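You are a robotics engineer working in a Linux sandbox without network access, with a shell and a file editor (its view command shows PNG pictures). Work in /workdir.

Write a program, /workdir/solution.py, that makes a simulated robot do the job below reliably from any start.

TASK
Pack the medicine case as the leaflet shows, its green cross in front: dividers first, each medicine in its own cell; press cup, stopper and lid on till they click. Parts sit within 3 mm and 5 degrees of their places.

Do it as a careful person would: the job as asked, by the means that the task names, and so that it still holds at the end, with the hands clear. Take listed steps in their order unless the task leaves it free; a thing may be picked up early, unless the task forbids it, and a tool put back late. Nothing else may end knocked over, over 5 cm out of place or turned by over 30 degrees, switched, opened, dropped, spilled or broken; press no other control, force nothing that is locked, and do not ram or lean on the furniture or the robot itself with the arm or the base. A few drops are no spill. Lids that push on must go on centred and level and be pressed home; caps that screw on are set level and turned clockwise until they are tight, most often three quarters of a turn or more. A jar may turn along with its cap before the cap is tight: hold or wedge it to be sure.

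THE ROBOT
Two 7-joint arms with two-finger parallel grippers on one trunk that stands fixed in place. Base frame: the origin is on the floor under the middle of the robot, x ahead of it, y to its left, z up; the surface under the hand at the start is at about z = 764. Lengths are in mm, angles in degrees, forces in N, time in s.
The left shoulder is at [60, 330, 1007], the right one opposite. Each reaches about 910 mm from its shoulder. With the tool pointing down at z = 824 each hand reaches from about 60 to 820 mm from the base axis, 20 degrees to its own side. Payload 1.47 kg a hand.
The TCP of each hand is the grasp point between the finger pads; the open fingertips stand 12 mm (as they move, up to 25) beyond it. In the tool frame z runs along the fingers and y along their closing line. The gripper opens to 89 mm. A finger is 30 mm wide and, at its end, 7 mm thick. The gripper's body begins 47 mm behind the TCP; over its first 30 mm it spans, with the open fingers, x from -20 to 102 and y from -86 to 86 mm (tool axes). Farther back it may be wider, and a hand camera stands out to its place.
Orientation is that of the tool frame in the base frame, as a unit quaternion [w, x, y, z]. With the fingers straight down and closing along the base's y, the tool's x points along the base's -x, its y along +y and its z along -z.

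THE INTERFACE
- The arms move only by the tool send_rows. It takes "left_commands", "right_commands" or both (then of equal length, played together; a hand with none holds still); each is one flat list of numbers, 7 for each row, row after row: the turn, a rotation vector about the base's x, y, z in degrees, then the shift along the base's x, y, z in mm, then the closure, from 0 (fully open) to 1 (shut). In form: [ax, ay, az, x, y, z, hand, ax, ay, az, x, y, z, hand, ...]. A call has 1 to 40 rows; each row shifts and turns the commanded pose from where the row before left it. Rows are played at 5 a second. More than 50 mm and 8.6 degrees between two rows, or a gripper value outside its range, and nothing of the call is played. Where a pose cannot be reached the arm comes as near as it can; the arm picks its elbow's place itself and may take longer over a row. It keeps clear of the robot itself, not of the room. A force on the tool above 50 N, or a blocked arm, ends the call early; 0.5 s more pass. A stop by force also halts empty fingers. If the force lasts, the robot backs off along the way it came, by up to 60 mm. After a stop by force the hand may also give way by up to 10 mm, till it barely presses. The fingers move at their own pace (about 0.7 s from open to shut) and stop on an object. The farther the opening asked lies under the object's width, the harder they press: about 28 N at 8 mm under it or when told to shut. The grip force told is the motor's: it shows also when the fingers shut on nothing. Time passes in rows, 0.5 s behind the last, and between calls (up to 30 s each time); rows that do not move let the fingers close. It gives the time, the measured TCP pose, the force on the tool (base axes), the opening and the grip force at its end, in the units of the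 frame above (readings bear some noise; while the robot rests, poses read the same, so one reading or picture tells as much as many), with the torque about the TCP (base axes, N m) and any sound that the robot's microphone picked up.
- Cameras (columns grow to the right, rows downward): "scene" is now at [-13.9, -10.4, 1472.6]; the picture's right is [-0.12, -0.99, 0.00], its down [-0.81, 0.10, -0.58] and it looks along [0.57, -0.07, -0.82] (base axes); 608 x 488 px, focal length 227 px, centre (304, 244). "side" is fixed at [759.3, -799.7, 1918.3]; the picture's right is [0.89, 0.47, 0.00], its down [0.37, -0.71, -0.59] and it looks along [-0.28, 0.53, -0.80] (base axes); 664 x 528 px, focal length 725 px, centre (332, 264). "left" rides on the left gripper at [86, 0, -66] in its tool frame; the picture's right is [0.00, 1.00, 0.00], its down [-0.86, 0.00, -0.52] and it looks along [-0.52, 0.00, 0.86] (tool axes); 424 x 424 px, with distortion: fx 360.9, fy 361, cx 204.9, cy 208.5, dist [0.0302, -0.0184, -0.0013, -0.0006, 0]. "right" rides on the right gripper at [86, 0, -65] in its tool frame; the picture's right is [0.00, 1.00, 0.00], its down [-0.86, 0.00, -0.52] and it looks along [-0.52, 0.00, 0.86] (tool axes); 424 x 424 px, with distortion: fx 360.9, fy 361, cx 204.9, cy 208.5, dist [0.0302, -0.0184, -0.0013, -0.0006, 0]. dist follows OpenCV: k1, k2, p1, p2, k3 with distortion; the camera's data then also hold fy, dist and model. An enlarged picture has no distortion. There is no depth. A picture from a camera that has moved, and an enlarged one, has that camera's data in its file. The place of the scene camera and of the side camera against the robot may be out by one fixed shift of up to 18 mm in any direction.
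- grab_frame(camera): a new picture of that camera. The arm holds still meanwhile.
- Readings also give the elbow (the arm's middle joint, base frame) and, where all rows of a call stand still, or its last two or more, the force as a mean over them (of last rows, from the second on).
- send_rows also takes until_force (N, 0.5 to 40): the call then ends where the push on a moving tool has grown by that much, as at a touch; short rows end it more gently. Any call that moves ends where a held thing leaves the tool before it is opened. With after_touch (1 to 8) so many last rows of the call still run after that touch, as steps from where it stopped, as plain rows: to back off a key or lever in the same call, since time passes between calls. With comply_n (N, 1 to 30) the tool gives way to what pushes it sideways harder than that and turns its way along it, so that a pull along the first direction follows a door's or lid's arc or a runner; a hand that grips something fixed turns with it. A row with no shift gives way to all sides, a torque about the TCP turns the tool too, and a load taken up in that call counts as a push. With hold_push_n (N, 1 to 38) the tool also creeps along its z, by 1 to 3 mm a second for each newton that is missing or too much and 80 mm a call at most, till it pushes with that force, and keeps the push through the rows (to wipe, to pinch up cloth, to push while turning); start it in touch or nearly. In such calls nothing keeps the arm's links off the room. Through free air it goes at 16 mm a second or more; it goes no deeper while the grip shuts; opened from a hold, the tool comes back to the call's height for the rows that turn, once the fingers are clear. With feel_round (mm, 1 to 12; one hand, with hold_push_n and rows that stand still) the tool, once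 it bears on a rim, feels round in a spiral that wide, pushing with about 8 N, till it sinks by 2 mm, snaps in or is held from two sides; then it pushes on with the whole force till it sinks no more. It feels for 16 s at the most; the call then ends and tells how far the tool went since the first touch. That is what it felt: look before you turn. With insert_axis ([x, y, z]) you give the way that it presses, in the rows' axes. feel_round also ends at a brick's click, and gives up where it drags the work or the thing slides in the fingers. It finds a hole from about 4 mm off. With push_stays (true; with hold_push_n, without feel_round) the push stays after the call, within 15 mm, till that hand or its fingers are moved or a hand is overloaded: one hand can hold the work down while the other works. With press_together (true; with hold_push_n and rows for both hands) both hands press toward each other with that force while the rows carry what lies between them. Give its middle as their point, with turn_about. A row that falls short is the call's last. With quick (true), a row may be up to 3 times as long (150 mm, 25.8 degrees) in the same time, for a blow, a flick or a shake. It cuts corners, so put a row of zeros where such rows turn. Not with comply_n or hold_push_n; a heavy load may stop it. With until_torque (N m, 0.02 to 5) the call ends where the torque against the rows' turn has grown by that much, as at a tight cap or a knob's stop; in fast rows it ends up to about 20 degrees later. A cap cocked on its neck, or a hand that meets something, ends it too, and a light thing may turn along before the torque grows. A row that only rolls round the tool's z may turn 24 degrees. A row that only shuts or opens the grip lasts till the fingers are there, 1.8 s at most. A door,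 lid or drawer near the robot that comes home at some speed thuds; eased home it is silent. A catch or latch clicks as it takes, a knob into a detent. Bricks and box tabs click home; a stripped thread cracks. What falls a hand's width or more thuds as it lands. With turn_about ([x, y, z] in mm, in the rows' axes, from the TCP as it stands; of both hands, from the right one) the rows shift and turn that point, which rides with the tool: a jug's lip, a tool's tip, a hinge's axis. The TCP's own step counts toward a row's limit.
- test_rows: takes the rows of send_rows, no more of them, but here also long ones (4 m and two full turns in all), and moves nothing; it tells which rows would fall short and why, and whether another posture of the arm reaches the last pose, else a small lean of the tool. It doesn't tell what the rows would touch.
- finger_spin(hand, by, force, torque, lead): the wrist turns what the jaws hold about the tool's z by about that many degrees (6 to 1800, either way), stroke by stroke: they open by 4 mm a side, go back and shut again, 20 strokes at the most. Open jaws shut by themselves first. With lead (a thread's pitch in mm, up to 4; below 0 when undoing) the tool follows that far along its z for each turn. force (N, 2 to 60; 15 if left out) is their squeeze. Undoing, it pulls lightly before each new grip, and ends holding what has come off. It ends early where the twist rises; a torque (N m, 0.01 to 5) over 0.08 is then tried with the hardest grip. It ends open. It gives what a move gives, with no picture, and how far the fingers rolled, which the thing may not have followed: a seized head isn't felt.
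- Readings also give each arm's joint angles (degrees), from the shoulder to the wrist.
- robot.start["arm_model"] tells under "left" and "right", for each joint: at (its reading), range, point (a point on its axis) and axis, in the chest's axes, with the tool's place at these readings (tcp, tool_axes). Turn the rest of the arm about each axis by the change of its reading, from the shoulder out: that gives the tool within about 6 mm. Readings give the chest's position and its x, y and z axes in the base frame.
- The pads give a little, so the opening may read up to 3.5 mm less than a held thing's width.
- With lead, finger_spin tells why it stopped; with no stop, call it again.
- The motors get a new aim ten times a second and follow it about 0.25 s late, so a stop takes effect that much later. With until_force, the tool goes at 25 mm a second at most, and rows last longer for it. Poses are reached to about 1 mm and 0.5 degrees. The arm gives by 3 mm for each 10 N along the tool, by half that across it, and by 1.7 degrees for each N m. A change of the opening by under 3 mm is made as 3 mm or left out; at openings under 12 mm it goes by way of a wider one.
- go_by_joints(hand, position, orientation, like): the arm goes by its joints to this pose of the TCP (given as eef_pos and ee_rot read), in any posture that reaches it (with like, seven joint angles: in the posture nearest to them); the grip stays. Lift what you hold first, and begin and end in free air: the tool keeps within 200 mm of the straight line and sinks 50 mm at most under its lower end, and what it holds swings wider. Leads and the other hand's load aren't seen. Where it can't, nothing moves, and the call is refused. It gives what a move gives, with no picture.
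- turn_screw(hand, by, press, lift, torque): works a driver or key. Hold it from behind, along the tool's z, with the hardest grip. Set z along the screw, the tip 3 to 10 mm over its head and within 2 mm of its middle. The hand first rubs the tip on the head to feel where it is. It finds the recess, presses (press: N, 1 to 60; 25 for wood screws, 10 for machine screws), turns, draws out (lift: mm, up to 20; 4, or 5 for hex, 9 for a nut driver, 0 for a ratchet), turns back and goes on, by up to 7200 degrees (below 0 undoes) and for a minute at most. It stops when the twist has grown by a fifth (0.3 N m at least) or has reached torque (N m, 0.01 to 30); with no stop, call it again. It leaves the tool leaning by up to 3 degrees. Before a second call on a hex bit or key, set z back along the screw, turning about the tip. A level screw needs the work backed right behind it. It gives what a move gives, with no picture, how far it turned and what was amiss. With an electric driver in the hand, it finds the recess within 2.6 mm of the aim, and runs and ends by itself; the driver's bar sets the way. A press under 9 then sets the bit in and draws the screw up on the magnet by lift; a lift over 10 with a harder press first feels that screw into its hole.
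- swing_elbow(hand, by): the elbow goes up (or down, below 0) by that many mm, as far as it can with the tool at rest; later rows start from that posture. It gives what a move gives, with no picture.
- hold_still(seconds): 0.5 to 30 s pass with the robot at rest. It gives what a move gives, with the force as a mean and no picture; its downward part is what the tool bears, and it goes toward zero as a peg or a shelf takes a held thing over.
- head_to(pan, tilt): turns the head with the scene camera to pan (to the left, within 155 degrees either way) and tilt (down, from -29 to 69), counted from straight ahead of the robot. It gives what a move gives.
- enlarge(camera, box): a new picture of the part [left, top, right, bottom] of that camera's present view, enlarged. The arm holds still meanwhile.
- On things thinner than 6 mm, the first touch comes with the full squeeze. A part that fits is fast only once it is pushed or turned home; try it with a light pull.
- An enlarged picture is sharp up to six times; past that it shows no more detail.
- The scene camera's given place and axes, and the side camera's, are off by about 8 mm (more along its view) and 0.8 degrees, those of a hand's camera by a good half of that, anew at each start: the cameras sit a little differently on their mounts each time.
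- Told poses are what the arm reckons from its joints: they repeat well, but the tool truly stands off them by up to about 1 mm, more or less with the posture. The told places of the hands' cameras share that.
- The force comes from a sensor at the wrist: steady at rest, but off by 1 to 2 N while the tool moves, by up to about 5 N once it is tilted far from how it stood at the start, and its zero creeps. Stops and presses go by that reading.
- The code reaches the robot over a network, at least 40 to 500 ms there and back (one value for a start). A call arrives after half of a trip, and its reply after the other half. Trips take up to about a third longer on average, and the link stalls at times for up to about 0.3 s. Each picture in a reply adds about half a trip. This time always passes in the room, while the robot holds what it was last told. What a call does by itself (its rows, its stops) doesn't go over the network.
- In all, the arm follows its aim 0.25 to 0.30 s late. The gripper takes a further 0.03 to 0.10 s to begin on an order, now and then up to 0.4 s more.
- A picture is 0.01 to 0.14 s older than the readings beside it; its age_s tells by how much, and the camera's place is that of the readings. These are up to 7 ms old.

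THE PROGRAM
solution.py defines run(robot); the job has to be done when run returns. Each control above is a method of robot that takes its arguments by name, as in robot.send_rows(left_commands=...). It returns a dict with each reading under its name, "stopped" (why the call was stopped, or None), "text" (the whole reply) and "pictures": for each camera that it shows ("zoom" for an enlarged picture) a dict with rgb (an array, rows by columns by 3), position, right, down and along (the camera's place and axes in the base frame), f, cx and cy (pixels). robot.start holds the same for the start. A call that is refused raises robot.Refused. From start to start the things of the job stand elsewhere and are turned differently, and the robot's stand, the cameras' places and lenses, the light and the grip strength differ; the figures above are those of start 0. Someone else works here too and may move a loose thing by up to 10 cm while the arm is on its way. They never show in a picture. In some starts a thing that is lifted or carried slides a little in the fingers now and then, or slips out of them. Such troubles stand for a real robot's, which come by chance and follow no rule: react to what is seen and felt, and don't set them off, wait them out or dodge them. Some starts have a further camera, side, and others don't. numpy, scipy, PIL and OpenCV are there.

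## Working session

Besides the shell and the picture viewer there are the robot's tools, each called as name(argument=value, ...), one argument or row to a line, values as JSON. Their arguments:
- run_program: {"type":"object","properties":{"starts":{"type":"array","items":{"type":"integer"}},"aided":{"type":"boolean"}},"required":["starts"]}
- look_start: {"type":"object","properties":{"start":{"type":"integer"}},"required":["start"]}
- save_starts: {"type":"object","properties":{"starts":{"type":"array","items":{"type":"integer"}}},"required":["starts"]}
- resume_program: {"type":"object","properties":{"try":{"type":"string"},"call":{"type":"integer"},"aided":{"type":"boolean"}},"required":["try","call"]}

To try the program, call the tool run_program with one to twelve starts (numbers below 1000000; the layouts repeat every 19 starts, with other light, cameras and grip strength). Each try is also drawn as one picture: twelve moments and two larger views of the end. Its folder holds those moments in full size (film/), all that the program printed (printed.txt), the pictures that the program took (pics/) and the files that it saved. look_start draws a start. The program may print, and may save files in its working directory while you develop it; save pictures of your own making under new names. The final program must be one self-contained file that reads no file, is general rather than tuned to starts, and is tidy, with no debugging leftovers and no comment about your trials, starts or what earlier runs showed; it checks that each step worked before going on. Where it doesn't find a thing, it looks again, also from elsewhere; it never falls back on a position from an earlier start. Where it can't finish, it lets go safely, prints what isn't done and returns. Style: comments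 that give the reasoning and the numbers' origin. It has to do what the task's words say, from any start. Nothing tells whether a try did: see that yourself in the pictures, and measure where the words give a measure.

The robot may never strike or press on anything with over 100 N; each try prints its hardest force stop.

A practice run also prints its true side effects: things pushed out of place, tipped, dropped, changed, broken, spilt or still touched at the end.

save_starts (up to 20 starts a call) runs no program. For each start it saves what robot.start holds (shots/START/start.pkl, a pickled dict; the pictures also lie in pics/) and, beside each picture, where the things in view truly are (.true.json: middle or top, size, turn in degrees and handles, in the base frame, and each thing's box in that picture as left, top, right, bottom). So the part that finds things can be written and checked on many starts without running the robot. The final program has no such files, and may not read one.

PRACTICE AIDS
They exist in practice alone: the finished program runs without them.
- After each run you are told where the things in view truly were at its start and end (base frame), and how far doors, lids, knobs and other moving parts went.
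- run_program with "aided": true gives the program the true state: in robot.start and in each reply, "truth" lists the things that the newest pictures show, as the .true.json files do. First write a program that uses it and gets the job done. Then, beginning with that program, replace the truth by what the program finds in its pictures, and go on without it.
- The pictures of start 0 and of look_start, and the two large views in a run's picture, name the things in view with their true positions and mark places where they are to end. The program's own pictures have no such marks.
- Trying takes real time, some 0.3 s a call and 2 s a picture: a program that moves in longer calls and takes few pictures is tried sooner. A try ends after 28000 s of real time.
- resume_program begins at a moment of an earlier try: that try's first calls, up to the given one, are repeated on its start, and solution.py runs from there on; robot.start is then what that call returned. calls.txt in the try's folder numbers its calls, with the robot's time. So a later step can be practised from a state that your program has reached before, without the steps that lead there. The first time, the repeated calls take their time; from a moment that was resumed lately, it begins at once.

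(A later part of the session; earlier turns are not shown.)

```bash
cd /workdir && sed -n 1,330p src/h_job.py
```

```text
# ------------------------------------------------------------------------- choosing the grip

HOVER = 45.0                # takes the fingertips clear of any part that they held
CARRY = 100.0               # takes a held part clear of the tallest medicine, which is 77 mm
APART = 170.0               # from so far back along its tool, a hand comes to the other one

# A tool pose at a part: its cost, the pose, the part's pose (as turned) and the fingers' opening.
Stance = collections.namedtuple("Stance", "cost tool at opening")
# How to move a part: the arm, its hold, its Stance for taking, and where the part is to go.
Plan = collections.namedtuple("Plan", "cost arm hold take goal")


def way_out(tool):
    """Upward, as nearly as the fingers can go without moving sideways against the part."""
    return unit(Z - tool[:3, 1] * tool[2, 1])


def lean_cost(tools):
    """A tool works best pointing down and closing level; past 76 and 46 degrees it is no use."""
    lean = np.degrees(np.arccos(np.clip(-tools[..., 2, 2], -1, 1)))
    slope = np.degrees(np.arcsin(np.clip(np.abs(tools[..., 2, 1]), 0, 1)))
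    return np.where((lean < 76) & (slope < 46), (lean / 22) ** 1.5 + (slope / 10) ** 2, np.inf)


def alike(part, T):
    """The poses that the part's symmetry makes the same as T."""
    if part.kind == "round" and tilt(T) > 0.5:      # so that at one of them the fingers close level
        T = T @ pose(R=turn(Z, heading(T[2, :2])))
    return T @ part.symmetries


def resting(part, R, spot):
    """The part turned by R, with its middle over the spot and its lowest point as high as that."""
    middle = R @ part.shape.middle
    return pose(spot - [middle[0], middle[1], (part.shape.points @ R[2]).min()], R)


class Planner(Workcell):

    def goal(self, part):
        return (self.case @ self.front if part.base is None else part.base.pose) @ part.goal

    def stance(self, arm, part, T, hold, grip, obstacles, lift, bound=np.inf):
        """The best Stance to have the part at T in this grip, if one costs less than `bound`.

        The arm must also reach the pose that lies `lift` above it.
        """
        ats = alike(part, T)
        costs, best = lean_cost(ats @ grip), None
        fences = [(CLUTTER, self.case), self.parked_bodies[self.other(arm)]]
        for k in np.argsort(costs):
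            if costs[k] >= bound:
                break
            tool = ats[k] @ grip
            joints = arm.posture(tool)
            if joints is None:
                continue
            # What has been tried before is less promising than something new.
            cost = costs[k] + arm.strain(tool, joints) + 1.5 * sum(
                np.linalg.norm(difference(tool, earlier)) < 12 for earlier in part.tried)
            above = shifted(tool, way_out(tool) * lift)
            joints_above = arm.posture(above) if cost < bound else None
            if joints_above is None or self.room(arm, above, joints_above, fences, 60, 25) < 25:
                continue
            # The fingers open 9 mm a side where they can, else less; while the opening is small,
            # their tips stand lower.
            for extra, penalty in ((18, 0), (9, 1), (5, 2.5)):
                opening, room = min(max(hold.width + extra, 14), FULL_OPENING), 6
                for rise, width in ((0, hold.width), (0, opening), (20, opening), (40, opening)):
                    if room > 1.2 and cost + penalty + 0.5 * (6 - room) < bound:
                        T = shifted(tool, way_out(tool) * rise)
                        room = self.room(arm, T, joints, obstacles, width, room)
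                if room > 1.2 and cost + penalty + 0.5 * (6 - room) < bound:
                    best = Stance(cost + penalty + 0.5 * (6 - room), tool, ats[k], opening)
                    bound = best.cost
        return best

    def plans(self, part, T, goals, arms):
        """For each goal that the part can be brought to from T, the best Plan; None is mid-air."""
        obstacles, ats = self.obstacles(part), alike(part, T)
        ways = [(hold.cost + 3 * (arm is not arms[0]), arm, hold, grip)
                for arm in arms for hold, grip in part.grips]
        floor = np.array([cost + lean_cost(ats @ grip).min() for cost, _, _, grip in ways])

        @functools.lru_cache(maxsize=None)
        def take(k):
            return self.stance(ways[k][1], part, T, *ways[k][2:], obstacles, HOVER)

        for goal in goals:
            best, bound = None, np.inf
            least = floor + [0 if goal is None else lean_cost(alike(part, goal) @ grip).min()
                             for *_, grip in ways]
            for k in np.argsort(least):
                if least[k] >= bound:
                    break
                if take(k):
                    cost, arm, hold, grip = ways[k]
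                    cost += take(k).cost
                    if goal is not None:
                        put = self.stance(arm, part, goal, hold, grip, obstacles, CARRY,
                                          bound - cost)
                        cost += put.cost if put else np.inf
                    if cost < bound:
                        best, bound = Plan(cost, arm, hold, take(k), goal), cost
            if best:
                yield best

    def free_spots(self, part, near):
        """Points on the board with room for the part, the nearest first."""
        def roomy(spot):
            if part.kind == "lid":      # it is long, and always set down the same way round
                return clearance(spot + LID.surface, things, 21) > 20
            return clearance(spot[None] + Z * 10, things, 150) > part.shape.radius + 15

        things = self.things(part)
        spots = [apply(self.case, [x, y, 0])
                 for x in range(-70, 190, 35) for y in range(-375, 380, 50)]
        return sorted(filter(roomy, spots), key=lambda spot: np.linalg.norm(spot - near))

    def ways_home(self, part):
        """Plans that bring the part to its place, or into a better pose for that; best first.

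        A fallen part is stood up on a free spot, unless it can go home with little lean. Failing
        that it is laid on its side, brought nearer, or handed to the other hand.
        """
        near = apply(part.pose, part.shape.middle)
        arms = self.arms_by_distance(near)
        handy = np.array([480, arms[0].side * 230, near[2]])    # where that arm can lean every way
        spots = self.free_spots(part, (near + handy) / 2)[:28:2]
        direct = list(self.plans(part, part.pose, [self.goal(part)], arms))
        yield from (plan for plan in direct if plan.cost < 9 or tilt(part.pose) < 45)
        if part.kind != "divider":
            for plan in self.plans(part, part.pose, [pose(spot) for spot in spots], arms):
                if any(self.plans(part, plan.goal, [self.goal(part)], arms)):
                    yield plan
        yield from direct
        if part.kind in ("round", "carton") and tilt(part.pose) > 10:
            sides = [turn(Z, yaw) @ turn(axis, 90) for axis in (Y, X) for yaw in range(0, 360, 45)]
            lying = [resting(part, R, spot) for spot in spots[::3] for R in sides]
            for plan in self.plans(part, part.pose, lying, arms):
                spot = np.r_[apply(plan.goal, part.shape.middle)[:2], self.case[2, 3]]
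                if any(self.plans(part, plan.goal, [pose(spot)], arms)):
                    yield plan
            handier = [resting(part, part.pose[:3, :3], spot)
                       for spot in self.free_spots(part, handy)[:8]
                       if np.linalg.norm(spot - handy) < np.linalg.norm(near - handy) - 60]
            yield from self.plans(part, part.pose, handier, arms)
        if tilt(part.pose) > 10:
            yield from self.plans(part, part.pose, [None], arms)

    def meeting(self, giver):
        """Where a hand shall offer its part: its pose, and the other hand's hold and grip."""
        def misses_giver(hold, grip):
            stages = ((grip, hold.width + 18), (grip @ pose(-Z * HOVER), FULL_OPENING))
            return all(clearance(apply(T, gripper(round(width))[2]), hand, 9) > 8
                       for T, width in stages)

        part, taker, obstacles = giver.held, self.other(giver), self.obstacles()
        hand = [(gripper(round(giver.opening + 18))[1], inverse(giver.in_hand))]
        grips, options = [], []
        for hold, grip in part.grips:
            put = self.stance(taker, part, self.goal(part), hold, grip, obstacles, CARRY)
            grips += [(put.cost + hold.cost, hold, turned) for turned in part.symmetries @ grip
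                      if put and misses_giver(hold, turned)]
        # Each hand leans in from its own side, above a free spot.
        middle = np.array([450, 0, self.case[2, 3]])
        spots = self.free_spots(part, middle)[:12:4] + [middle]
        for (k, spot), height, yaw, lean, roll in itertools.product(
                enumerate(spots), (130, 200), (-30, 0, 30), (35, 45, 55), range(0, 360, 30)):
            R = pointing_down(taker.side * 90 + yaw, lean) @ turn(Z, roll)
            offer = pose(spot + Z * height, R)
            for cost, hold, grip in grips:
                tool = offer @ giver.in_hand @ grip
                askew = angle_between(tool[:3, 2], giver.side * Y - Z)
                options.append((cost + k + height / 60 + askew / 10, offer, tool, hold, grip))
        for _, offer, tool, hold, grip in sorted(options, key=lambda item: item[0])[:1500]:
            far = tool @ pose(-Z * APART)
            poses = ((giver, offer), (giver, offer @ pose(-Z * APART)), (taker, tool), (taker, far))
            if all(self.fits(arm, T, obstacles, 25) for arm, T in poses):
                body = giver.body(giver.posture(offer))
                if self.room(taker, far, taker.posture(far), [body], FULL_OPENING, 25) >= 25:
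                    return offer, hold, grip
        raise Trouble(f"the {part.name} can't be handed over")


# ---------------------------------------------------------------------------------- the job

NEAR_ENOUGH, STRAIGHT_ENOUGH = 2.0, 3.5     # of the 3 mm and 5 degrees; the rest is for measuring
HARDEST_PUSH = 46.5                         # push fits take up to 45 N; at 50 N the robot stops
ROUNDS_A_PART, ROUNDS_IN_ALL = 16, 100      # a slip and standing the part up again take three


class Job(Planner):

    reviewed = False        # whether the medicines have been checked since anything last fell

    # ---- taking

    def close_on(self, arm, part, hold, stance):
        """Goes in from where the hand hovers and closes the fingers; backs out if that fails."""
        hover = arm.aim
        arm.open_to(stance.opening)
        met = arm.bumps(stance.tool)
        if not met:
            if hold.bite < 0:
                arm.move(stance.tool @ pose(Z * 6), step=1, touch=2.5)
            arm.open_to(hold.width - hold.squeeze)
        self.note("closed", part, met, arm.opening, float(arm.reading("gripper_force")), difference(arm.pose, stance.tool))
        if met or not arm.grips(hold):
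            arm.open_to(stance.opening)
            arm.move(hover, step=15)
            raise Trouble(f"the fingers did not get hold of the {part.name}")
        arm.held, arm.hold, arm.in_hand = part, hold, inverse(arm.aim) @ stance.at

    def take(self, part, plan):
        """Takes the part and lifts it; False if it is the lid, and proves fast on the case."""
        arm, tool = plan.arm, plan.take.tool
        part.tried.append(tool)
        self.open_wide(arm)
        self.travel(arm, shifted(tool, way_out(tool) * HOVER))
        # A last look from just above: someone may have moved it.
        view = self.picture(arm)
        seen = refit(part, part.pose, [view], free(3, 0.5, 0, 1), self.things(part))
        self.note("hover", part, seen)
        before, now = apply(part.pose, part.shape.middle), apply(seen.pose, part.shape.middle)
        across = np.cross(now - before, unit(before - view.eye))    # one view tells little of depth
        if merit(seen) < 0.55 or np.linalg.norm(across) > 3.5:
            raise Trouble(f"the {part.name} is not where it was")
        self.close_on(arm, part, plan.hold, plan.take)
        part.packed = False
        # The lid weighs 1.3 N, and 7 N with the full case hanging on it: a light pull tells.
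        if (part.kind == "lid" and self.is_home(part, slack=5)
                and arm.move(shifted(tool, Z * 8), step=1, touch=4.5)):
            arm.move(tool, step=2)
            self.let_go(arm, plan.take.opening)
            part.packed = part.clicked = True
            return False
        arm.move(shifted(tool, Z * 8), shifted(tool, Z * 16), shifted(tool, Z * HOVER), step=15)
        return True

    def hand_over(self, giver):
        """Passes the held part to the other hand, and returns that arm."""
        part, taker = giver.held, self.other(giver)
        offer, hold, grip = self.meeting(giver)
        self.travel(giver, offer)
        self.open_wide(taker)
        self.travel(taker, offer @ giver.in_hand @ grip @ pose(-Z * APART), alone=False)
        far = taker.aim
        try:
            self.measure_held(giver, self.both_views(giver, zoom=1))
            at = giver.pose @ giver.in_hand
            taker.move(at @ grip @ pose(-Z * HOVER), step=20)
            view = self.picture(taker)
            at = fit(part.shape, at, [view], free(1.5, 1.5, 0.5, 0.5), self.things())[0]
            self.close_on(taker, part, hold, Stance(0, at @ grip, at, hold.width + 18))
        except Trouble:
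            taker.move(far, step=20)
            raise
        giver.held = None
        giver.open_to(giver.hold.width + 18)
        giver.move(giver.aim @ pose(-Z * 20), giver.aim @ pose(-Z * APART), step=20)
        self.park(giver)
        return taker

    # ---- placing

    def watch(self, arm, goal):
        """Brings the other hand's camera to see the held part from the side; returns its zoom."""
        part, tool = arm.held, goal @ inverse(arm.in_hand)
        points = np.vstack([apply(shifted(goal, Z * z), part.shape.surface[::7])
                            for z in (part.entry, 80)])
        screens = self.things() + [(gripper(round(arm.opening))[1], shifted(tool, Z * 80))]

        def cost(sight):    # a view along that of the holding hand, or edge on, adds nothing
            return (max(0, 60 - angle_between(sight, tool[:3, :3] @ CAMERA_ALONG)) / 9
                    + (part.kind == "divider") * 12 * max(0, 0.45 - abs(sight @ goal[:3, 0])))

        beside = [arm.body(), arm.body(arm.posture(tool, margin=0))]
        self.open_wide(self.other(arm))
        for distance in (420, 520):
            try:
                self.face(self.other(arm), points, distance, 52, cost, screens, beside)
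                return 0.55 * distance / (part.shape.radius + 45)
            except Trouble:
                pass
        return None

    def both_views(self, arm, zoom):
        return [self.picture(arm)] + ([self.picture(self.other(arm), zoom)] if zoom else [])

    def measure_held(self, arm, views):
        """Finds how the part sits in the fingers now. Between the pads it can slide and swing."""
        part, tool, others = arm.held, arm.pose, self.things()
        freedom = np.kron(np.eye(2), tool[:3, :3]) * [4, 1.2, 4, 1, 5, 1]

        def fitted(in_hand):
            return refit(part, tool @ in_hand, views, freedom, others)

        best = fitted(arm.in_hand)
        slid = difference(inverse(tool) @ best.pose, arm.in_hand)
        if best.edges < 0.5 or np.abs(slid).max() > 2.5:
            pivot = pose(apply(arm.in_hand, arm.hold.point))
            for x, z, swing in itertools.product((-6, 0, 6), (0, 7), (-24, -12, 0, 12, 24)):
                slip = nudged(pivot, np.array([x, 0, z, 0, swing, 0])) @ inverse(pivot)
                best = max(best, fitted(slip @ arm.in_hand), key=merit)
        self.note("held", part, best, difference(inverse(tool) @ best.pose, arm.in_hand))
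        if merit(best) < 0.55 or not arm.grips(arm.hold):
            raise Trouble(f"the {part.name} is not to be seen in the fingers")
        arm.in_hand = inverse(tool) @ best.pose

    def line_up(self, arm, zoom, put, turned):
        """The tool's pose that sets the held part down truly; `turned` is None for a free spot.

        What the part goes onto is refitted in the same views, so that the arms' errors cancel.
        """
        part, views = arm.held, self.both_views(arm, zoom)
        if turned is not None:
            self.follow_case(views, [(part.shape, arm.pose @ arm.in_hand)])
        self.measure_held(arm, views)
        if turned is None:
            return put.at @ inverse(arm.in_hand)
        if part.base:
            others = self.things(part.base) + [(part.shape, arm.pose @ arm.in_hand)]
            part.base.pose = fit(*part.base.thing, views, free(2, 0.3, 0, 0), others)[0]
        return self.goal(part) @ turned @ inverse(arm.in_hand)

    def slide_down(self, arm, tool, enough):
        """Lowers the held part by feel, till it is within `enough` of `tool` or gets no farther.
```

```bash
cd /workdir && sed -n 330,660p src/h_job.py
```

```text
        """Lowers the held part by feel, till it is within `enough` of `tool` or gets no farther.

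        Where it rubs on its guides, the hand gives way to their push and goes on. Returns the
        height that is left.
        """
        unloaded, left, touch = arm.force, np.inf, 4
        while True:
            way = [shifted(tool, Z * z) for z in range(5, -6, -1) if z < left]
            arm.move(*way, step=2.5, touch=touch)
            before, left, touch = left, arm.pose[2, 3] - tool[2, 3], 7
            self.note("down", arm.held, left, arm.force - unloaded, difference(arm.pose, tool))
            if left < enough or before - left < 0.7:
                return left
            aside = arm.pose[:3, 3] - tool[:3, 3] + np.clip(0.25 * (arm.force - unloaded), -1, 1)
            tool = shifted(tool, aside * [1, 1, 0])

    def put(self, arm, goal, for_good):
        """Carries the held part over the goal, lines it up by sight, and sets it down by feel."""
        part = arm.held
        put = self.stance(arm, part, goal, arm.hold, inverse(arm.in_hand), self.obstacles(), CARRY)
        if put is None:
            raise Trouble(f"the {part.name} can't be set down the way it is held")
        turned, entry = (inverse(goal) @ put.at, part.entry + 4) if for_good else (None, 8)
        high = next((z for z in range(30, 100, 10) if clearance(
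            apply(shifted(put.at, Z * z), part.shape.surface), self.obstacles(), 20) >= 20), 100)
        self.travel(arm, shifted(put.tool, Z * high))
        part.tried.append(put.tool)
        zoom = self.watch(arm, put.at)
        tool = self.line_up(arm, zoom, put, turned)
        joints = arm.posture(tool, margin=0.3)
        if joints is None or self.room(arm, tool, joints, self.obstacles(), put.opening) < 0.3:
            raise Trouble(f"the {part.name} has slid too far in the fingers")
        if arm.bumps(shifted(tool, Z * high), shifted(tool, Z * entry)):
            arm.move(shifted(tool, Z * high), step=15)
            raise Trouble(f"the {part.name} met something on its way down")
        clicks, is_divider = self.link.clicks, part.kind == "divider"
        for dither in (0 * X, X, -X, Y, -Y):
            tool = shifted(self.line_up(arm, zoom, put, turned), 0.7 * dither)
            arm.move(shifted(tool, Z * entry))
            unloaded = arm.force[2]
            # A stop within 5 mm is the floor or the seat. A divider that is well into its slots
            # finds the rest of the way once it is let go.
            if self.slide_down(arm, tool, 2.5 if is_divider else 5) < (22 if is_divider else 5):
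                break
            arm.move(shifted(arm.aim, Z * (tool[2, 3] + entry - arm.aim[2, 3])), step=10)
        else:
            arm.move(shifted(tool, Z * high), step=15)
            raise Trouble(f"the {part.name} does not go in")
        if part.clicks and for_good:    # under a harder push it would slide between the pads
            self.press(arm, unloaded, 0.9 * arm.reading("gripper_force"), tool[2, 3] - 3, clicks)
        part.pose = tool @ arm.in_hand
        self.let_go(arm, put.opening)
        if for_good:
            self.open_wide(arm)
            # The click may come only as the fingers open.
            part.clicked = part.clicks and self.link.clicks > clicks
            self.inspect([self.joined(part)], self.both_views(arm, zoom))

    def let_go(self, arm, opening):
        arm.held.last_seen = apply(arm.held.pose, arm.held.shape.middle)
        arm.held = None
        arm.open_to(opening)
        arm.move(shifted(arm.aim, way_out(arm.aim) * HOVER), step=10)

    # ---- pressing home

    def press(self, arm, unloaded, most, lowest, clicks):
        """Pushes ever harder, till a click, `most` N or the height `lowest`; returns the push.

        Under the push the arm gives by 0.3 to 1 mm a newton, and not only upward: left alone it
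        would drag the part sideways. So each step allows for what the arm gave at the last.
        """
        at, push = arm.aim, 0.0
        for _ in range(14):
            if self.link.clicks > clicks or push > most - 1 or at[2, 3] < lowest:
                break
            given = difference(arm.pose, arm.aim)
            if push < 3:
                aim = shifted(arm.aim, -Z * 2.5)
            else:
                aim = nudged(at, -given * min(2 * push, push + 8, most) / push)
            arm.move(aim, aim, step=2)
            at, push = pose([*at[:2, 3], arm.pose[2, 3]], at[:3, :3]), arm.force[2] - unloaded
            self.note("press", None, round(push, 1), round(at[2, 3] - lowest - 4, 1), difference(arm.pose, at), arm.force[:2], self.link.clicks - clicks)
        arm.move(at, step=3)
        return push

    def poke(self, part, points, rise):
        """Brings shut fingertips `rise` over the first of the points; there has to be room for them
        at each. Returns the arm and its pose with the tips at that point."""
        for arm in self.arms_by_distance(points[0]):
            turns, back = [pointing_down(yaw) for yaw in range(0, 360, 45)], arm.aim[:3, :3].T
            for R in sorted(turns, key=lambda R: np.linalg.norm(turn_vector(R @ back))):
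                tools = [pose(point + Z * fingertip(0), R) for point in points]
                above = shifted(tools[0], Z * rise)
                postures = [arm.posture(T, margin=0.6) for T in tools + [above]]
                if all(joints is not None for joints in postures) and all(
                        self.room(arm, T, joints, self.obstacles(part), 1) > 2
                        for T, joints in zip(tools, postures)):
                    self.travel(arm, above)
                    arm.open_to(0)
                    return arm, tools[0]
        raise Trouble(f"the fingertips can't get at the {part.name}")

    def press_with_fingertips(self, part):
        """Presses on the part's top with shut fingers, which can push harder than a grip holds."""
        arm, tool = self.poke(part, [apply(part.pose, Z * part.shape.points[:, 2].max())], 25)
        unloaded, clicks, part.borne = arm.force[2], self.link.clicks, 0.0
        if arm.move(shifted(tool, Z * -10), step=2, touch=4):
            part.borne = self.press(arm, unloaded, HARDEST_PUSH, tool[2, 3] - 8, clicks)
        arm.move(shifted(tool, Z * 25), step=10)
        part.clicked = self.link.clicks > clicks
        self.joined(part)

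    # ---- checking

    def is_home(self, part, slack=0.0):
        """Whether the part is at its place, or no more than `slack` above it."""
        goal = self.goal(part)
        off = apply(part.pose, part.shape.middle) - apply(goal, part.shape.middle)
        self.note("off", part, off, turn_between(part, part.pose, goal))
        # What sits in slots or has clicked on is held true, and only has to be at the right one.
        # The rest is judged less strictly with each try, as each brings the risk of a slip.
        held_true = part.kind == "divider" or part.clicks
        near = 4.5 if held_true else min(NEAR_ENOUGH + 0.1 * len(part.tried), 2.7)
        if part.kind == "divider":      # its ends are hidden, so it is poorly measured lengthwise
            off -= 0.6 * (off @ goal[:3, 1]) * goal[:3, 1]
        return (np.linalg.norm(off[:2]) < near and -4 < off[2] < 2.8 + slack
                and turn_between(part, part.pose, goal) < STRAIGHT_ENOUGH + slack)

    @staticmethod
    def joined(part):
        """The part, or once it has clicked onto a bottle, that bottle with it."""
        if part.clicked and part.base:
            part.base.join(part)
            return part.base
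        return part

    def settle(self, part):
        """Notes whether the part, as just measured, is packed."""
        part.packed = self.is_home(part) and (part.clicked or not part.clicks)

    def inspect(self, parts, views):
        """Checks parts that should be at their places; what isn't surely so gets a closer look."""
        self.follow_case(views)
        for part in parts:
            seen = best_fit(part, [part.pose], views, self.things(part))
            self.note("inspect", part, seen)
            part.packed = False
            if convincing(seen):
                part.pose = seen.pose
                self.settle(part)

    # ---- trouble

    def set_aside(self, arm):
        """Sets the held part down by feel, as it is held; on a free spot if one can be reached."""
        part = arm.held
        R = (arm.aim @ arm.in_hand)[:3, :3]
        for spot in self.free_spots(part, arm.aim[:3, 3])[:8]:
            above = resting(part, R, spot + Z * 40) @ inverse(arm.in_hand)
            if self.fits(arm, above, self.obstacles(), CLEAR):
                with contextlib.suppress(Trouble):
                    self.travel(arm, above)
                    break
        lowest = apply(arm.aim @ arm.in_hand, part.shape.points)[:, 2].min()
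        arm.move(shifted(arm.aim, Z * (self.table - 6 - lowest)), step=3, touch=4)
        part.pose = arm.pose @ arm.in_hand
        self.let_go(arm, arm.hold.width + 12)

    def recover(self):
        """Frees the hands after trouble. What has slipped out is looked for under the hand."""
        for arm in self.arms:
            if arm.held and arm.grips(arm.hold):
                with contextlib.suppress(Trouble):
                    self.set_aside(arm)
            if arm.held:
                part, arm.held = arm.held, None
                part.hunches = [T for T in (part.pose, self.goal(part))
                                if np.linalg.norm((T - arm.pose)[:2, 3]) < 100]
                part.pose, part.last_seen = None, apply(arm.pose @ arm.in_hand, part.shape.middle)
                part.fell, self.reviewed = True, False
                arm.open_to(arm.hold.width + 12)
                with contextlib.suppress(Trouble):
                    arm.move(shifted(arm.aim, Z * HOVER), step=15)

    def drag(self, part):
        """Draws a fallen divider out into the open, with the fingertips on its face."""
        points, others = apply(part.pose, part.shape.surface), self.things(part)
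        middle, rise = points.mean(0), np.ptp(points[:, 2]) / 2
        touching = min(clearance(points + Z, others, 3), 1) - 2
        for spot in self.free_spots(part, middle)[:25]:
            shifts = np.linspace(0, (spot - middle) * [1, 1, 0], 15)
            if all(clearance(points + Z + shift, others, 3) > touching for shift in shifts):
                with contextlib.suppress(Trouble):
                    arm, tool = self.poke(part, middle + Z * max(rise, 5) + shifts[::2], 45)
                    break
        else:
            raise Trouble(f"there is no way to take the {part.name}")
        part.pose, part.last_seen = None, middle + shifts[-1]
        if arm.move(shifted(tool, Z * (-2 * rise - 10)), step=3, touch=3):
            arm.move(shifted(arm.aim, shifts[-1]), step=5, hold_push_n=4.0)
            arm.aim = arm.pose
        arm.move(shifted(arm.aim, Z * 70), step=15)

    def move_away(self, part, point):
        """Sets the part down on a free spot well away from the point; False if there is no way."""
        self.locate(part)
        spots = [pose(spot) for spot in self.free_spots(part, part.last_seen)
                 if np.linalg.norm(spot - point) > 150]
        arms = self.arms_by_distance(part.last_seen)
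        plan = next(self.plans(part, part.pose, spots[:14], arms), None)
        if plan and self.take(part, plan):
            self.put(plan.arm, plan.goal, for_good=False)
        return plan is not None

    def make_room(self, part):
        """Gets the nearest part away from one that the fingers can't get at."""
        def gap(other):
            return clearance(apply(other.pose, other.shape.surface), [part.thing], 60)

        in_the_case = in_case(self.case, part.last_seen)
        near = [p for p in self.parts if p is not part and p.pose is not None and gap(p) < 60
                and (in_the_case or not p.packed)]
        if part.kind == "divider":
            for other in near:      # the short ones are alike, so another of them may go first
                if other.shape is part.shape and not other.packed and tilt(other.pose) < 10:
                    return self.advance(other)
            if not in_the_case:
                return self.drag(part)
        movable = sorted((p for p in near if p.kind != "divider"), key=gap)
        if not any(self.move_away(other, part.last_seen) for other in movable[:3]):
            raise Trouble(f"there is no way to take the {part.name}")

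    # ---- the steps

    def advance(self, part):
        """Measures the part and does the next thing that it needs."""
        self.find_strays()
        self.locate(part)
        if part.borne and part.borne > HARDEST_PUSH - 2 and self.is_home(part):
            part.clicked = True     # unheard, but no push fit takes more
        self.settle(self.joined(part))
        if part.packed:
            return
        if part.clicks and part.borne is None and self.is_home(part, slack=5):
            return self.press_with_fingertips(part)
        part.clicked, part.borne = False, None
        plan = next(self.ways_home(part), None)
        if plan is None:
            return self.make_room(part)
        goal = self.goal(part)
        for_good = plan.goal is None or np.allclose(plan.goal, goal)
        self.note("plan", part, plan.arm.name, round(plan.cost, 1), plan.hold.width, for_good, plan.goal is None,
                  round(angle_between(plan.take.tool[:3, 2], -Z)))
        if not self.take(part, plan):
            return
        if plan.goal is None:
            self.put(self.hand_over(plan.arm), goal, for_good)
        else:
            self.put(plan.arm, plan.goal, for_good)

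    def review(self, lid):
        """Later work may have shifted the medicines, and the lid will hide them: checks them all.

        A lid that has fallen onto them comes off first; one that fell into place has missed them.
        """
        medicines = [p for p in self.parts if p.kind != "divider" and not p.clicks]
        filled_case = [(CASE, self.case)] + [p.thing for p in medicines]
        if lid.fell:
            self.locate(lid)
        if not lid.fell or clearance(apply(lid.pose, LID.surface), filled_case, 9) > 5:
            self.inspect(medicines, self.look_into_case())
        elif not self.is_home(lid, slack=5) and self.move_away(lid, self.case[:3, 3]):
            return
        self.reviewed = True

    def pack(self):
        """Works on the first part that isn't packed, round after round, until none is left."""
        self.get_ready()
        self.survey()
        part, rounds = None, 0
        for _ in range(ROUNDS_IN_ALL):
            waiting = [p for p in self.parts if not p.packed]
            if not waiting:
                return
            # A part that has had to make room for another goes back in after that one.
            if part is not waiting[0] and (part not in waiting or part.kind == "lid"):
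                part, rounds = waiting[0], 0
            rounds += 1
            if rounds > ROUNDS_A_PART:
                break
            try:
                if part.kind == "lid" and not self.reviewed:
                    self.review(part)
                else:
                    self.advance(part)
            except Trouble as trouble:
                print(f"{part.name}: {trouble}")
                self.recover()
        raise Trouble(f"the {part.name} could not be packed")

    def stand_clear(self):
        """Sets down whatever is still held, and takes both hands away."""
        with contextlib.suppress(Trouble):
            self.recover()
        for arm in self.arms:
            with contextlib.suppress(Trouble):
                self.park(arm)


def run(robot):
    job = Job(robot)
    try:
        job.pack()
    except Exception as error:      # whatever went wrong, the hands have to let go safely
        print(f"Stopped: {error}")
    if job.case is not None:
        job.stand_clear()
    left = [part.name for part in job.parts if not part.packed]
    print("Not done: " + ", ".join(left) if left else "The case is packed and shut.")
```

```bash
cd /workdir && cat src/f_find.py; cat src/z_harness.py src/z_chaos.py; cat off.py ed.py build.sh final.py
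```

```text
# ---------------------------------------------------------------------------- finding parts

class Patch:
    """The piece of a view round a point, coarsely sampled, as evidence for or against a part."""

    def __init__(self, view, part, near, reach, others):
        self.view, self.marker, self.near = view, part.marker, near
        self.grain = max(part.marker.radius / 40, 1.25)         # mm a pixel
        self.margin = math.ceil(reach / self.grain)
        self.inner = math.ceil((1.2 * part.marker.radius + 5) / self.grain)
        self.step, self.origin = self.grain * view.pixels_per_mm(near), view.project(near)
        steps = np.arange(-self.inner - self.margin, self.inner + self.margin + 1) * self.step
        pixels = self.origin + np.dstack(np.meshgrid(steps, steps))
        depth = view.f / view.pixels_per_mm(near)
        coarse = pixels[::2, ::2]
        points = apply(view.pose, np.dstack([(coarse - view.centre) / view.f,
                                             np.ones(coarse.shape[:2])]).reshape(-1, 3) * depth)
        behind = hidden(view.eye, points, list(others) + view.grippers, -1)
        behind = behind.reshape(coarse.shape[:2]).repeat(2, 0).repeat(2, 1)
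        in_sight = view.contains(pixels) & ~behind[:len(steps), :len(steps)]
        # Where another teal part shows, in front or behind, the colour tells nothing.
        alike = [thing for thing in others if thing[0].solids[0].colour == part.colour == "teal"]
        self.seen = in_sight * (1 - sample(np.float32(view.silhouette(alike)), pixels))
        self.colour = sample(view.mask(part.colour), pixels) * self.seen
        label = part.label * sample(view.mask("white"), pixels) * self.seen
        self.own = np.maximum(self.colour, label)

    def contrast(self, R, shifts):
        """For the marker turned by R and shifted from `near`: colour inside less colour round it.

        Returned with the share of the marker that is in sight, as the weight of this view.
        """
        inside = np.zeros((2 * self.inner + 1,) * 2, np.uint8)
        paint(inside, lambda p: (self.view.project(p) - self.origin) / self.step + self.inner,
              self.marker, pose(self.near - R @ self.marker.middle, R))
        grown = cv2.dilate(inside, np.ones((3, 3), np.uint8), iterations=round(4 / self.grain))
        ring = grown - inside
        at = np.rint((self.view.project(self.near + shifts) - self.origin) / self.step).astype(int)
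        u, v = np.clip(at + self.margin, 0, 2 * self.margin).T

        def mean(image, where):
            kernel = where / np.float32(max(where.sum(), 1))
            return cv2.matchTemplate(image, kernel, cv2.TM_CCORR)[v, u]

        # White counts as a label only beside enough of the part's own colour.
        own = np.minimum(mean(self.own, inside), 2.5 * mean(self.colour, inside))
        seen = mean(self.seen, inside)
        return own - mean(self.colour, ring) * seen, seen


def contrast(patches, R, shifts):
    """The patches' mean contrast, drawn toward zero where little is in sight, and their weight."""
    colour, seen = np.array([patch.contrast(R, shifts) for patch in patches]).sum(0)
    return colour / (seen + 0.1 + 0.03 * len(patches)), seen


def rest_turns(part, closely):
    """The turns in which a part may be found: standing, lying, and from close by also leaning."""
    def about_z(rests, step, whole=360):
        return [turn(Z, yaw) @ R for R in rests for yaw in range(0, whole, step)]

    def leaning(*angles):
        return [turn(axis, angle) for axis in (X, Y, -X, -Y) for angle in angles] * closely

    level = [np.eye(3)]
    if part.kind == "lid":
        return about_z(level + leaning(11, 24) * part.fell, 6, 180)
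    if part.kind == "divider":
        fallen = [turn(X, pitch) @ turn(Y, roll) for pitch in (-24, -11, 0, 11, 24)
                  for roll in (-66, -44, -22, 0, 22, 44, 66, 90)]
        return about_z(level + [turn(Y, 90)] + fallen * (closely and part.fell), 6, 180)
    if part.kind == "carton":
        lying = [turn(X, 90), turn(Y, 90)]
        return about_z(level + lying + leaning(18, *[40, 65] * part.fell), 18, 180)
    tilts = [90] + [15, 30, 50, 70, 110] * closely + [135, 160] * (closely and part.fell)
    return level + [turn(X, 180)] * part.fell + about_z([turn(X, tilt) for tilt in tilts], 30)


Sighting = collections.namedtuple("Sighting", "pose edges colour seen")


def judge(part, T, views, others):
    """How well the pictures bear out this pose.

    `edges` is the mean edge strength, `colour` the contrast (both about 0.7 where the part truly
    is, under 0.4 elsewhere), and `seen` the share of the part in sight, summed over the views.
    """
    worth = [t.nearest_edges(0.4)[1] for t in (Traces(v, part.shape, T, others, 1) for v in views)
             if t.count > 5]
    middle = apply(T, part.marker.middle)
    patches = [Patch(view, part, middle, 1, others) for view in views
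               if view.contains(view.project(middle), -99)]
    if not worth or not patches:
        return Sighting(T, 0.0, 0.0, 0.0)
    colour, seen = contrast(patches, T[:3, :3], np.zeros((1, 3)))
    return Sighting(T, float(np.concatenate(worth).mean()), float(colour[0]), float(seen[0]))


def refit(part, T, views, freedom, others):
    return judge(part, fit(part.shape, T, views, freedom, others)[0], views, others)


def merit(sighting):
    """About 1.2 for a part that is there, and under 0.7 where there is none."""
    return sighting.edges + 0.7 * sighting.colour


def convincing(sighting):
    """A blurred picture shows rounded edges poorly; the colour then has to fit all the better."""
    return merit(sighting) > (0.73 if sighting.edges > 0.44 else 0.86) and sighting.edges > 0.28


def in_case(case, point):
    return (np.abs(apply(inverse(case), point)[:2]) < CASE.points.max(0)[:2] + 14).all()


def guesses(part, near, views, others, case, closely):
    """Poses near a point that match the colour's outline, best first, each with its contrast."""
    views = [view for view in views if view.contains(view.project(near), -15)]
    levels = [-BOARD_STEP, -BOARD_STEP / 2, 0]      # on the table, leaning on the board, or on it
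    if part.fell or in_case(case, near):            # or on other things
        levels += [FLOOR, RACK, 20, 29, 38, 48, 58, 68]
    reach = 10 + 0.3 * part.marker.radius
    farthest = 1.3 * reach + 8 + 0.6 * np.ptp(levels)       # as a slanting view shows the shifts
    patches = [Patch(view, part, near, farthest, others) for view in views]
    steps = np.arange(-reach, reach + 1, 2.5)
    grid = np.array(list(itertools.product(steps, steps, case[2, 3] + np.array(levels))))
    grid = grid[BOARD.distance(apply(inverse(case), grid + near * [1, 1, 0]) + 0.5 * Z) > 0]
    found = []
    for R in rest_turns(part, closely) if views else []:
        middle = R @ part.marker.middle
        shifts = grid + Z * (middle[2] - (part.shape.points @ R[2]).min() - near[2])
        # Low down is likelier than high up, and standing or lying flat likelier than leaning.
        scores = contrast(patches, R, shifts)[0] - 0.001 * (grid[:, 2] - case[2, 3])
        plain, k = np.abs(R[2]).max() > 0.999, scores.argmax()
        found.append((scores[k] + 0.08 * plain, pose(near + shifts[k] - middle, R)))
    return sorted(found, key=lambda item: -item[0])


def blobs(part, view, known, level):
    """Where things of the part's colour and about its size are, outside the known things."""
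    mask = (view.mask(part.colour) > 0.5) & (view.silhouette(list(known) + view.grippers) == 0)
    mask = cv2.morphologyEx(mask.astype(np.uint8), cv2.MORPH_OPEN, np.ones((2, 2), np.uint8))
    mask = cv2.morphologyEx(mask, cv2.MORPH_CLOSE, np.ones((3, 3), np.uint8))
    _, _, stats, centres = cv2.connectedComponentsWithStats(mask)
    points = view.on_level(centres[1:], level)
    small, medium, large = np.sort(np.ptp(part.marker.points, axis=0))
    return [p for p, area in zip(points, stats[1:, cv2.CC_STAT_AREA])
            if 0.3 * small * medium < area / view.pixels_per_mm(p) ** 2 < 2.5 * medium * large]


def tilt(T):
    return angle_between(T[:3, 2], Z)


def turn_between(part, A, B):
    """The angle between two poses of a part, leaving out what its symmetry hides."""
    if part.kind == "round":
        return angle_between(A[:3, 2], B[:3, 2])
    return min(np.linalg.norm(turn_vector(A[:3, :3] @ turn(Z, yaw) @ B[:3, :3].T))
               for yaw in (0, 180))


def gap_between(part, A, B):
    return np.linalg.norm(apply(A, part.shape.middle) - apply(B, part.shape.middle))


def best_fit(part, starts, views, others):
    """Fits the first few starts that differ, and returns the best Sighting.

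    A part that seems to stand nearly straight is also fitted standing quite straight, and that
    likelier pose is preferred: on squat white parts a wrong tilt can fit almost as well.
    """
    def fitted(T):
        lean = 2 if part.kind in ("divider", "lid") and tilt(T) < 5 else 9
        return refit(part, T, views, free(3, 3, lean, yaw if tilt(T) < 10 else 9), others)

    tried, yaw = [], {"round": 0, "carton": 9}.get(part.kind, 4)
    for T in starts:
        if len(tried) < 6 + 3 * part.fell and all(
                turn_between(part, T, t) > 12 or gap_between(part, T, t) > 5 for t in tried):
            tried.append(T)
    found = [fitted(T) for T in tried]
    best = max(found, key=merit)
    if tilt(best.pose) > 8:
        best = max(best, fitted(best.pose), key=merit)
    for T in [s.pose for s in found if tilt(s.pose) < 16]:
        T = moved(part.shape, T, np.r_[0, 0, 0, unit(np.cross(T[:3, 2], Z)) * tilt(T)])
        straight = refit(part, T, views, free(3, 3, 0, yaw / 2), others)
        if merit(straight) > merit(best) - 0.035 * (tilt(best.pose) > 0.01):
            best = straight
    return best


def right_way_up(part, T, views, others):
    """T, or T turned over. The outline hardly tells: it takes slots, a mouth or a printed sign.

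    One look may mislead, so the evidence is added to that of the earlier looks.
    """
    def evidence(T):
        traces = [Traces(view, part.shape, T, others, 1) for view in views]
        # Summed, not averaged: a pose that accounts for one more edge is the better one.
        total = sum((t.nearest_edges(0.4)[1] - 0.35).sum() for t in traces if t.count > 5) / 200
        if part.sign:
            sense, points = part.sign
            twins = apply(T, [points, points * [1, 1, -1] + 2 * part.shape.middle * Z])
            leads = []
            for view in views:
                pixels, screens = view.project(twins), [(part.shape, T), *others, *view.grippers]
                red, _, blue = np.log(sample(view.rgb + 9, pixels) / view.camera.white).T
                behind = hidden(view.eye, np.vstack(twins), screens, 0)
                in_sight = (view.contains(pixels) & ~behind.reshape(2, -1)).all(0)
                leads += list(np.clip(sense * (red - blue), 0, 0.5)[in_sight] @ [1, -1])
            total += 4 * sum(leads) / (len(leads) + 9)
        kept = T[:3, 2] @ part.pose[:3, 2] > 0.7
        return total + judge(part, T, views, others).colour + part.sure * kept

    over = moved(part.shape, T, np.r_[0, 0, 0, 180 * T[:3, 0]])
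    poses = [T, fit(part.shape, over, views, free(1.5, 1.5, 1, 0), others)[0]]
    scores = [evidence(T) for T in poses]
    part.sure = np.ptp(scores)
    return poses[np.argmax(scores)]


def impossible(part, sighting, others, case):
    """Whether the part would be in the table or in something else: then that is what was seen."""
    points = apply(sighting.pose, part.shape.surface)

    def inside(depth, colour=None):
        """The share of the part's surface that lies so deep in other solids (of this colour)."""
        deep = [solid.distance(apply(inverse(at), points)) < -depth for shape, at in others
                for solid in shape.solids if colour in (None, solid.colour)]
        return np.any(deep, axis=0).mean() if deep else 0.0

    sunk = BEDROCK.distance(apply(inverse(case), points)).min() < 0
    return ((sunk and sighting.seen > 1.3)      # a single view tells little of the depth
            or inside(4) > 0.15 or inside(-2.5, part.colour) > 0.6)


# ---- development harness: records every call for offline replay
import pickle as _pickle, time as _time, traceback as _tb
np.set_printoptions(precision=1, suppress=True, linewidth=200)
_run = run
_LIMIT = [2100]
_LOG = open('log.txt', 'w')
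class _Rec:
    def __init__(s, robot):
        s.r = robot; s.Refused = robot.Refused; s.start = robot.start; s.log = []; s.tag = ''; s.snaps = []; s.now = 0
    def __getattr__(s, name):
        def f(**kw):
            t0 = _time.time()
            if s.log and s.now > _LIMIT[0]: raise RuntimeError('time limit')
            try: rep = getattr(s.r, name)(**kw)
            except s.Refused as e:
                s.log.append(dict(call=name, kw=kw, refused=str(e), tag=s.tag)); print('  [c%d refused] %s' % (len(s.log), str(e)[:150]), file=_LOG); raise
            s.now = rep.get('t', s.now)
            keep = dict(rep); keep.pop('text', None)
            keep['pictures'] = {c: dict(p, rgb=cv2.imencode('.png', p['rgb'], [cv2.IMWRITE_PNG_COMPRESSION, 1])[1]) for c, p in rep.get('pictures', {}).items()}
            s.log.append(dict(call=name, kw=kw, reply=keep, tag=s.tag, wall=_time.time() - t0))
            if rep.get('stopped') and 'as much as' not in rep['stopped']: print('  [c%d stopped] %s' % (len(s.log), rep['stopped'][:90]), file=_LOG)
            if rep.get('heard'): print('  [c%d heard] %s' % (len(s.log), rep['heard']), file=_LOG)
            return rep
        return f
def _fmt(x):
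    if isinstance(x, Sighting): return 'at %s tilt %.1f e%.2f c%.2f s%.1f' % (x.pose[:3, 3], tilt(x.pose), x.edges, x.colour, x.seen)
    if isinstance(x, float): return '%.1f' % x
    return str(x)
def _note(self, what, part, *more):
    rec = self.link.robot; rec.tag = what + ' ' + (part.name if part else '')
    print('c%d t%.0f %s %s' % (len(rec.log), self.link.readings['t'], rec.tag, ' '.join(map(_fmt, more))), file=_LOG, flush=True)
    rec.snaps.append(dict(i=len(rec.log), tag=rec.tag, case=self.case, front=self.front, furniture=[([q.points for q in s.solids], T) for s, T in self.furniture], more={p.name: (p.sure, list(p.hunches), list(p.tried), p.fell, p.borne) for p in self.parts},
        parts={p.name: (p.pose, p.packed, p.clicked, p.last_seen, list(p.ruled_out)) for p in self.parts},
        arms=[(a.camera.seat, a.camera.offset, a.camera.white, a.aim, a.asked, a.held and a.held.name, a.hold and tuple(a.hold), a.in_hand) for a in self.arms]))
Workcell.note = _note
_print = print
def print(*a, **k):
    _print(*a, **k)
    if 'file' not in k: _print('>>', *a, file=_LOG, flush=True)
def run(robot):
    rec = _Rec(robot); t0 = _time.time()
    try: _run(rec)
    except Exception: print(_tb.format_exc()[-900:])
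    finally:
        _pickle.dump(dict(start=rec.start, log=rec.log, snaps=rec.snaps), open('rec.pkl', 'wb'))
        print('wall %.0f s, cpu %.0f s, %d calls, %d pictures' % (_time.time() - t0, _time.process_time(), len(rec.log), sum(len(e.get('reply', {}).get('pictures', {})) for e in rec.log)))
        _LOG.close()
_pack = Job.pack
def _new_pack(self):
    try: _pack(self)
    except Trouble: raise
    except Exception:
        print(_tb.format_exc()[-700:]); raise
Job.pack = _new_pack

# ---- development: drops things on purpose, to practise the recovery
import random as _random
_CHAOS = dict(rate=0.0, only=None)
_jobs = []
_init = Workcell.__init__
def _new_init(self, robot): _init(self, robot); _jobs.append(self)
Workcell.__init__ = _new_init
_rng = _random.Random()
_take = Job.take
def _new_take(self, part, plan):
    taken = _take(self, part, plan)
    if not hasattr(self, 'dropped'): self.dropped = collections.Counter(); _rng.seed(str(self.link.robot.start['left_eef_pos']) + str(_CHAOS.get('seed')))
    self.doom = None
    rate = _CHAOS.get(part.kind, _CHAOS['rate'])
    if _rng.random() < rate and self.dropped[part] < 1 and sum(self.dropped.values()) < _CHAOS.get('most', 3):
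        self.doom = _rng.choice([0, _rng.random(), _rng.random(), _rng.random()]); self.dropped[part] += 1
    return taken
Job.take = _new_take
_travel = Workcell.travel
def _new_travel(self, arm, goal, alone=True):
    u = getattr(self, 'doom', None)
    if arm.held and u is not None:
        self.doom = None
        if u > 0:
            p = arm.aim[:3, 3] + (goal[:3, 3] - arm.aim[:3, 3]) * min(1, u * 1.15); R = turn(difference(goal, arm.aim)[3:], min(1, u * 1.15)) @ arm.aim[:3, :3]
            for z in range(0, 120, 15):
                T = pose(p + Z * z, R); j = arm.posture(T, margin=0)
                if j is not None and self.room(arm, T, j, self.obstacles()) >= 15:
                    _travel(self, arm, T, alone); break
        asked = arm.asked; arm.asked = arm.hold.width + 8
        try: arm.move(arm.aim, arm.aim, arm.aim)
        except Trouble: pass
        arm.open_to(asked)
        self.note('CHAOS', arm.held, u, apply(inverse(self.case), arm.pose[:3, 3]))
        raise Trouble('dropped on purpose')
    return _travel(self, arm, goal, alone)
Workcell.travel = _new_travel
# offline: a Job without a robot
exec(open('/workdir/dv.py').read())
import json
class NoRobot:
    Refused=KeyError
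def blank(k):
    r=NoRobot(); r.start=pickle.load(open(f'/workdir/shots/{k}/start.pkl','rb')); J=Job(r); J.front=np.eye(4)
    T={}; shorts={}
    for f in glob.glob(f'/workdir/shots/{k}/**/*.true.json',recursive=True):
        j=json.load(open(f)); j=j['things'] if isinstance(j,dict) and 'things' in j else j
        for t in j:
            T[t['name']]=t
    K=np.array(T['long divider']['centre'])-[105,290,17]; J.case=pose(K); J.T=T
    J.furniture=[(LEAFLET,pose(K+[360,0,-8]))]
    for p in J.parts:
        if 'short' in p.name: p.pose=pose(K+[-60+45*(int(p.name[-1])-1),210,0])
        elif p.name=='lid': p.pose=pose(K+[155,0,0])
        elif TN[p.name] in T:
            t=T[TN[p.name]]; R=turn(Z,t['yaw']+90)
            if t.get('tilt',0)>60: R=turn(Z,t['yaw'])@turn(Y,90)
            p.pose=pose(np.array(t['centre'])-R@p.shape.middle,R)
        if p.pose is not None: p.last_seen=apply(p.pose,p.shape.middle)
    for a in J.arms:
        a.aim=J.parked(a); J.link.readings[a.name+'_joint angles']=a.posture(a.aim)
    return J
def fill(J,name):
    for p in J.parts:
        if p.name==name: return p
        p.pose=J.goal(p); p.packed=True
def show(J,p,pl):
    if pl is None: return 'NONE'
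    kind='hand over' if pl.goal is None else 'direct' if np.allclose(pl.goal,J.goal(p)) else 'stand' if tilt(pl.goal)<5 else 'lay'
    return '%s %s cost %.1f w%.0f z%.0f lean %.0f'%(kind,pl.arm.name,pl.cost,pl.hold.width,pl.hold.point[2],angle_between(pl.take.tool[:3,2],-Z))
def at_snap(run,i,s=None):
    """the Job as it was at the last note before call i, with new code"""
    d=load(run) if isinstance(run,str) else run; r=NoRobot(); r.start=d['start']; J=Job(r); s=s or [s for s in d['snaps'] if s['i']<=i][-1]
    J.case,J.front=s['case'],s['front']; J.furniture=[(LEAFLET if k==0 else Shape(*map(Solid,pts)),T) for k,(pts,T) in enumerate(s['furniture']) if k==0 or isinstance(pts,list)]
    P={p.name:p for p in J.parts}
    for n in ('stopper','cup'):
        if s['parts'][n][1]: P[n].base.join(P[n])
    for n,v in s['parts'].items(): P[n].pose,P[n].packed,P[n].clicked,P[n].last_seen,P[n].ruled_out=v
    for n,v in s.get('more',{}).items(): P[n].sure,P[n].hunches,P[n].tried,P[n].fell,P[n].borne=v
    if 'more' not in s:
        K=[q for q in d['snaps'] if q['tag'].startswith('stock')][0]['case']
        J.furniture+=[(rack(14.5,140),K@pose([105,290,0]))]+[(rack(22.5,80),K@pose([x,210,0])) for x in (-60,-15,30)]
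    for a,v in zip(J.arms,s['arms']):
        a.camera.seat,a.camera.offset,a.camera.white,a.aim,a.asked,h,hold,a.in_hand=v; a.held=P.get(h); a.hold=hold and Hold(*hold)
    for e in d['log'][:i]: J.link.readings.update(e.get('reply',{}))
    J.P=P; J.d=d; J.pics=[e for e in pics(d) if e['cam']!='scene']; return J
def view_of(J,e):
    g=[]
    for a in J.arms:
        n=a.name; w,x,y,z=e['read'][n+'_ee_rot']; g.append((gripper(round(e['read'][n+'_gripper_width']))[n!=e['cam']],a.camera.offset@pose(e['read'][n+'_eef_pos'],Rotation.from_quat([x,y,z,w]).as_matrix())))
    return View(e['pic'],J.arms[e['cam']=='right'].camera,g)
def last_views(J,i,n=2): return [view_of(J,e) for e in [e for e in J.pics if e['i']<=i][-n:]]

def true_of(J,part,i,near=None,n=2):
    E=[e for e in J.pics if e['i']<=i][-n:]
    C=[t for e in E for t in e['truth'] or [] if t['name']==TN.get(part.name,'short divider')]
    return min(C,key=lambda t:np.linalg.norm(np.array(t['centre'])-near)) if C and near is not None else (C[-1] if C else None)
def sub(f,a,b):
    f='/workdir/src/'+f+'.py'*(not f.endswith('.py')); s=open(f).read(); assert s.count(a)==1,(f,a[:70],s.count(a)); open(f,'w').write(s.replace(a,b))
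def between(f,a,b,new):
    "replaces from the start of a up to the start of b (None: the end)"
    f='/workdir/src/'+f+'.py'*(not f.endswith('.py')); s=open(f).read(); assert s.count(a)==1,(f,a,s.count(a)); i=s.index(a); j=len(s) if b is None else s.index(b,i+1); open(f,'w').write(s[:i]+new+s[j:])
#!/bin/sh
cd /workdir && cat src/[a-h]_*.py src/z_harness.py "$@" > solution.py && python3 -m py_compile solution.py && wc -l solution.py
# builds the tidy solution.py: the sources without their development notes
import ast, glob, re, sys
src=''.join(open(f).read() for f in sorted(glob.glob('/workdir/src/[a-h]_*.py')))
lines=src.split('\n'); drop=set()
for n in ast.walk(ast.parse(src)):
    if isinstance(n,ast.Expr) and isinstance(n.value,ast.Call) and getattr(n.value.func,'attr','')=='note': drop|=set(range(n.lineno-1,n.end_lineno))
    if isinstance(n,ast.FunctionDef) and n.name=='note': drop|=set(range(n.lineno-2,n.end_lineno))
out='\n'.join(l for i,l in enumerate(lines) if i not in drop)
assert 'note(' not in out
compile(out,'solution.py','exec'); open(sys.argv[1] if len(sys.argv)>1 else '/workdir/solution.py','w').write(out)
print(out.count('\n'),'lines')
```

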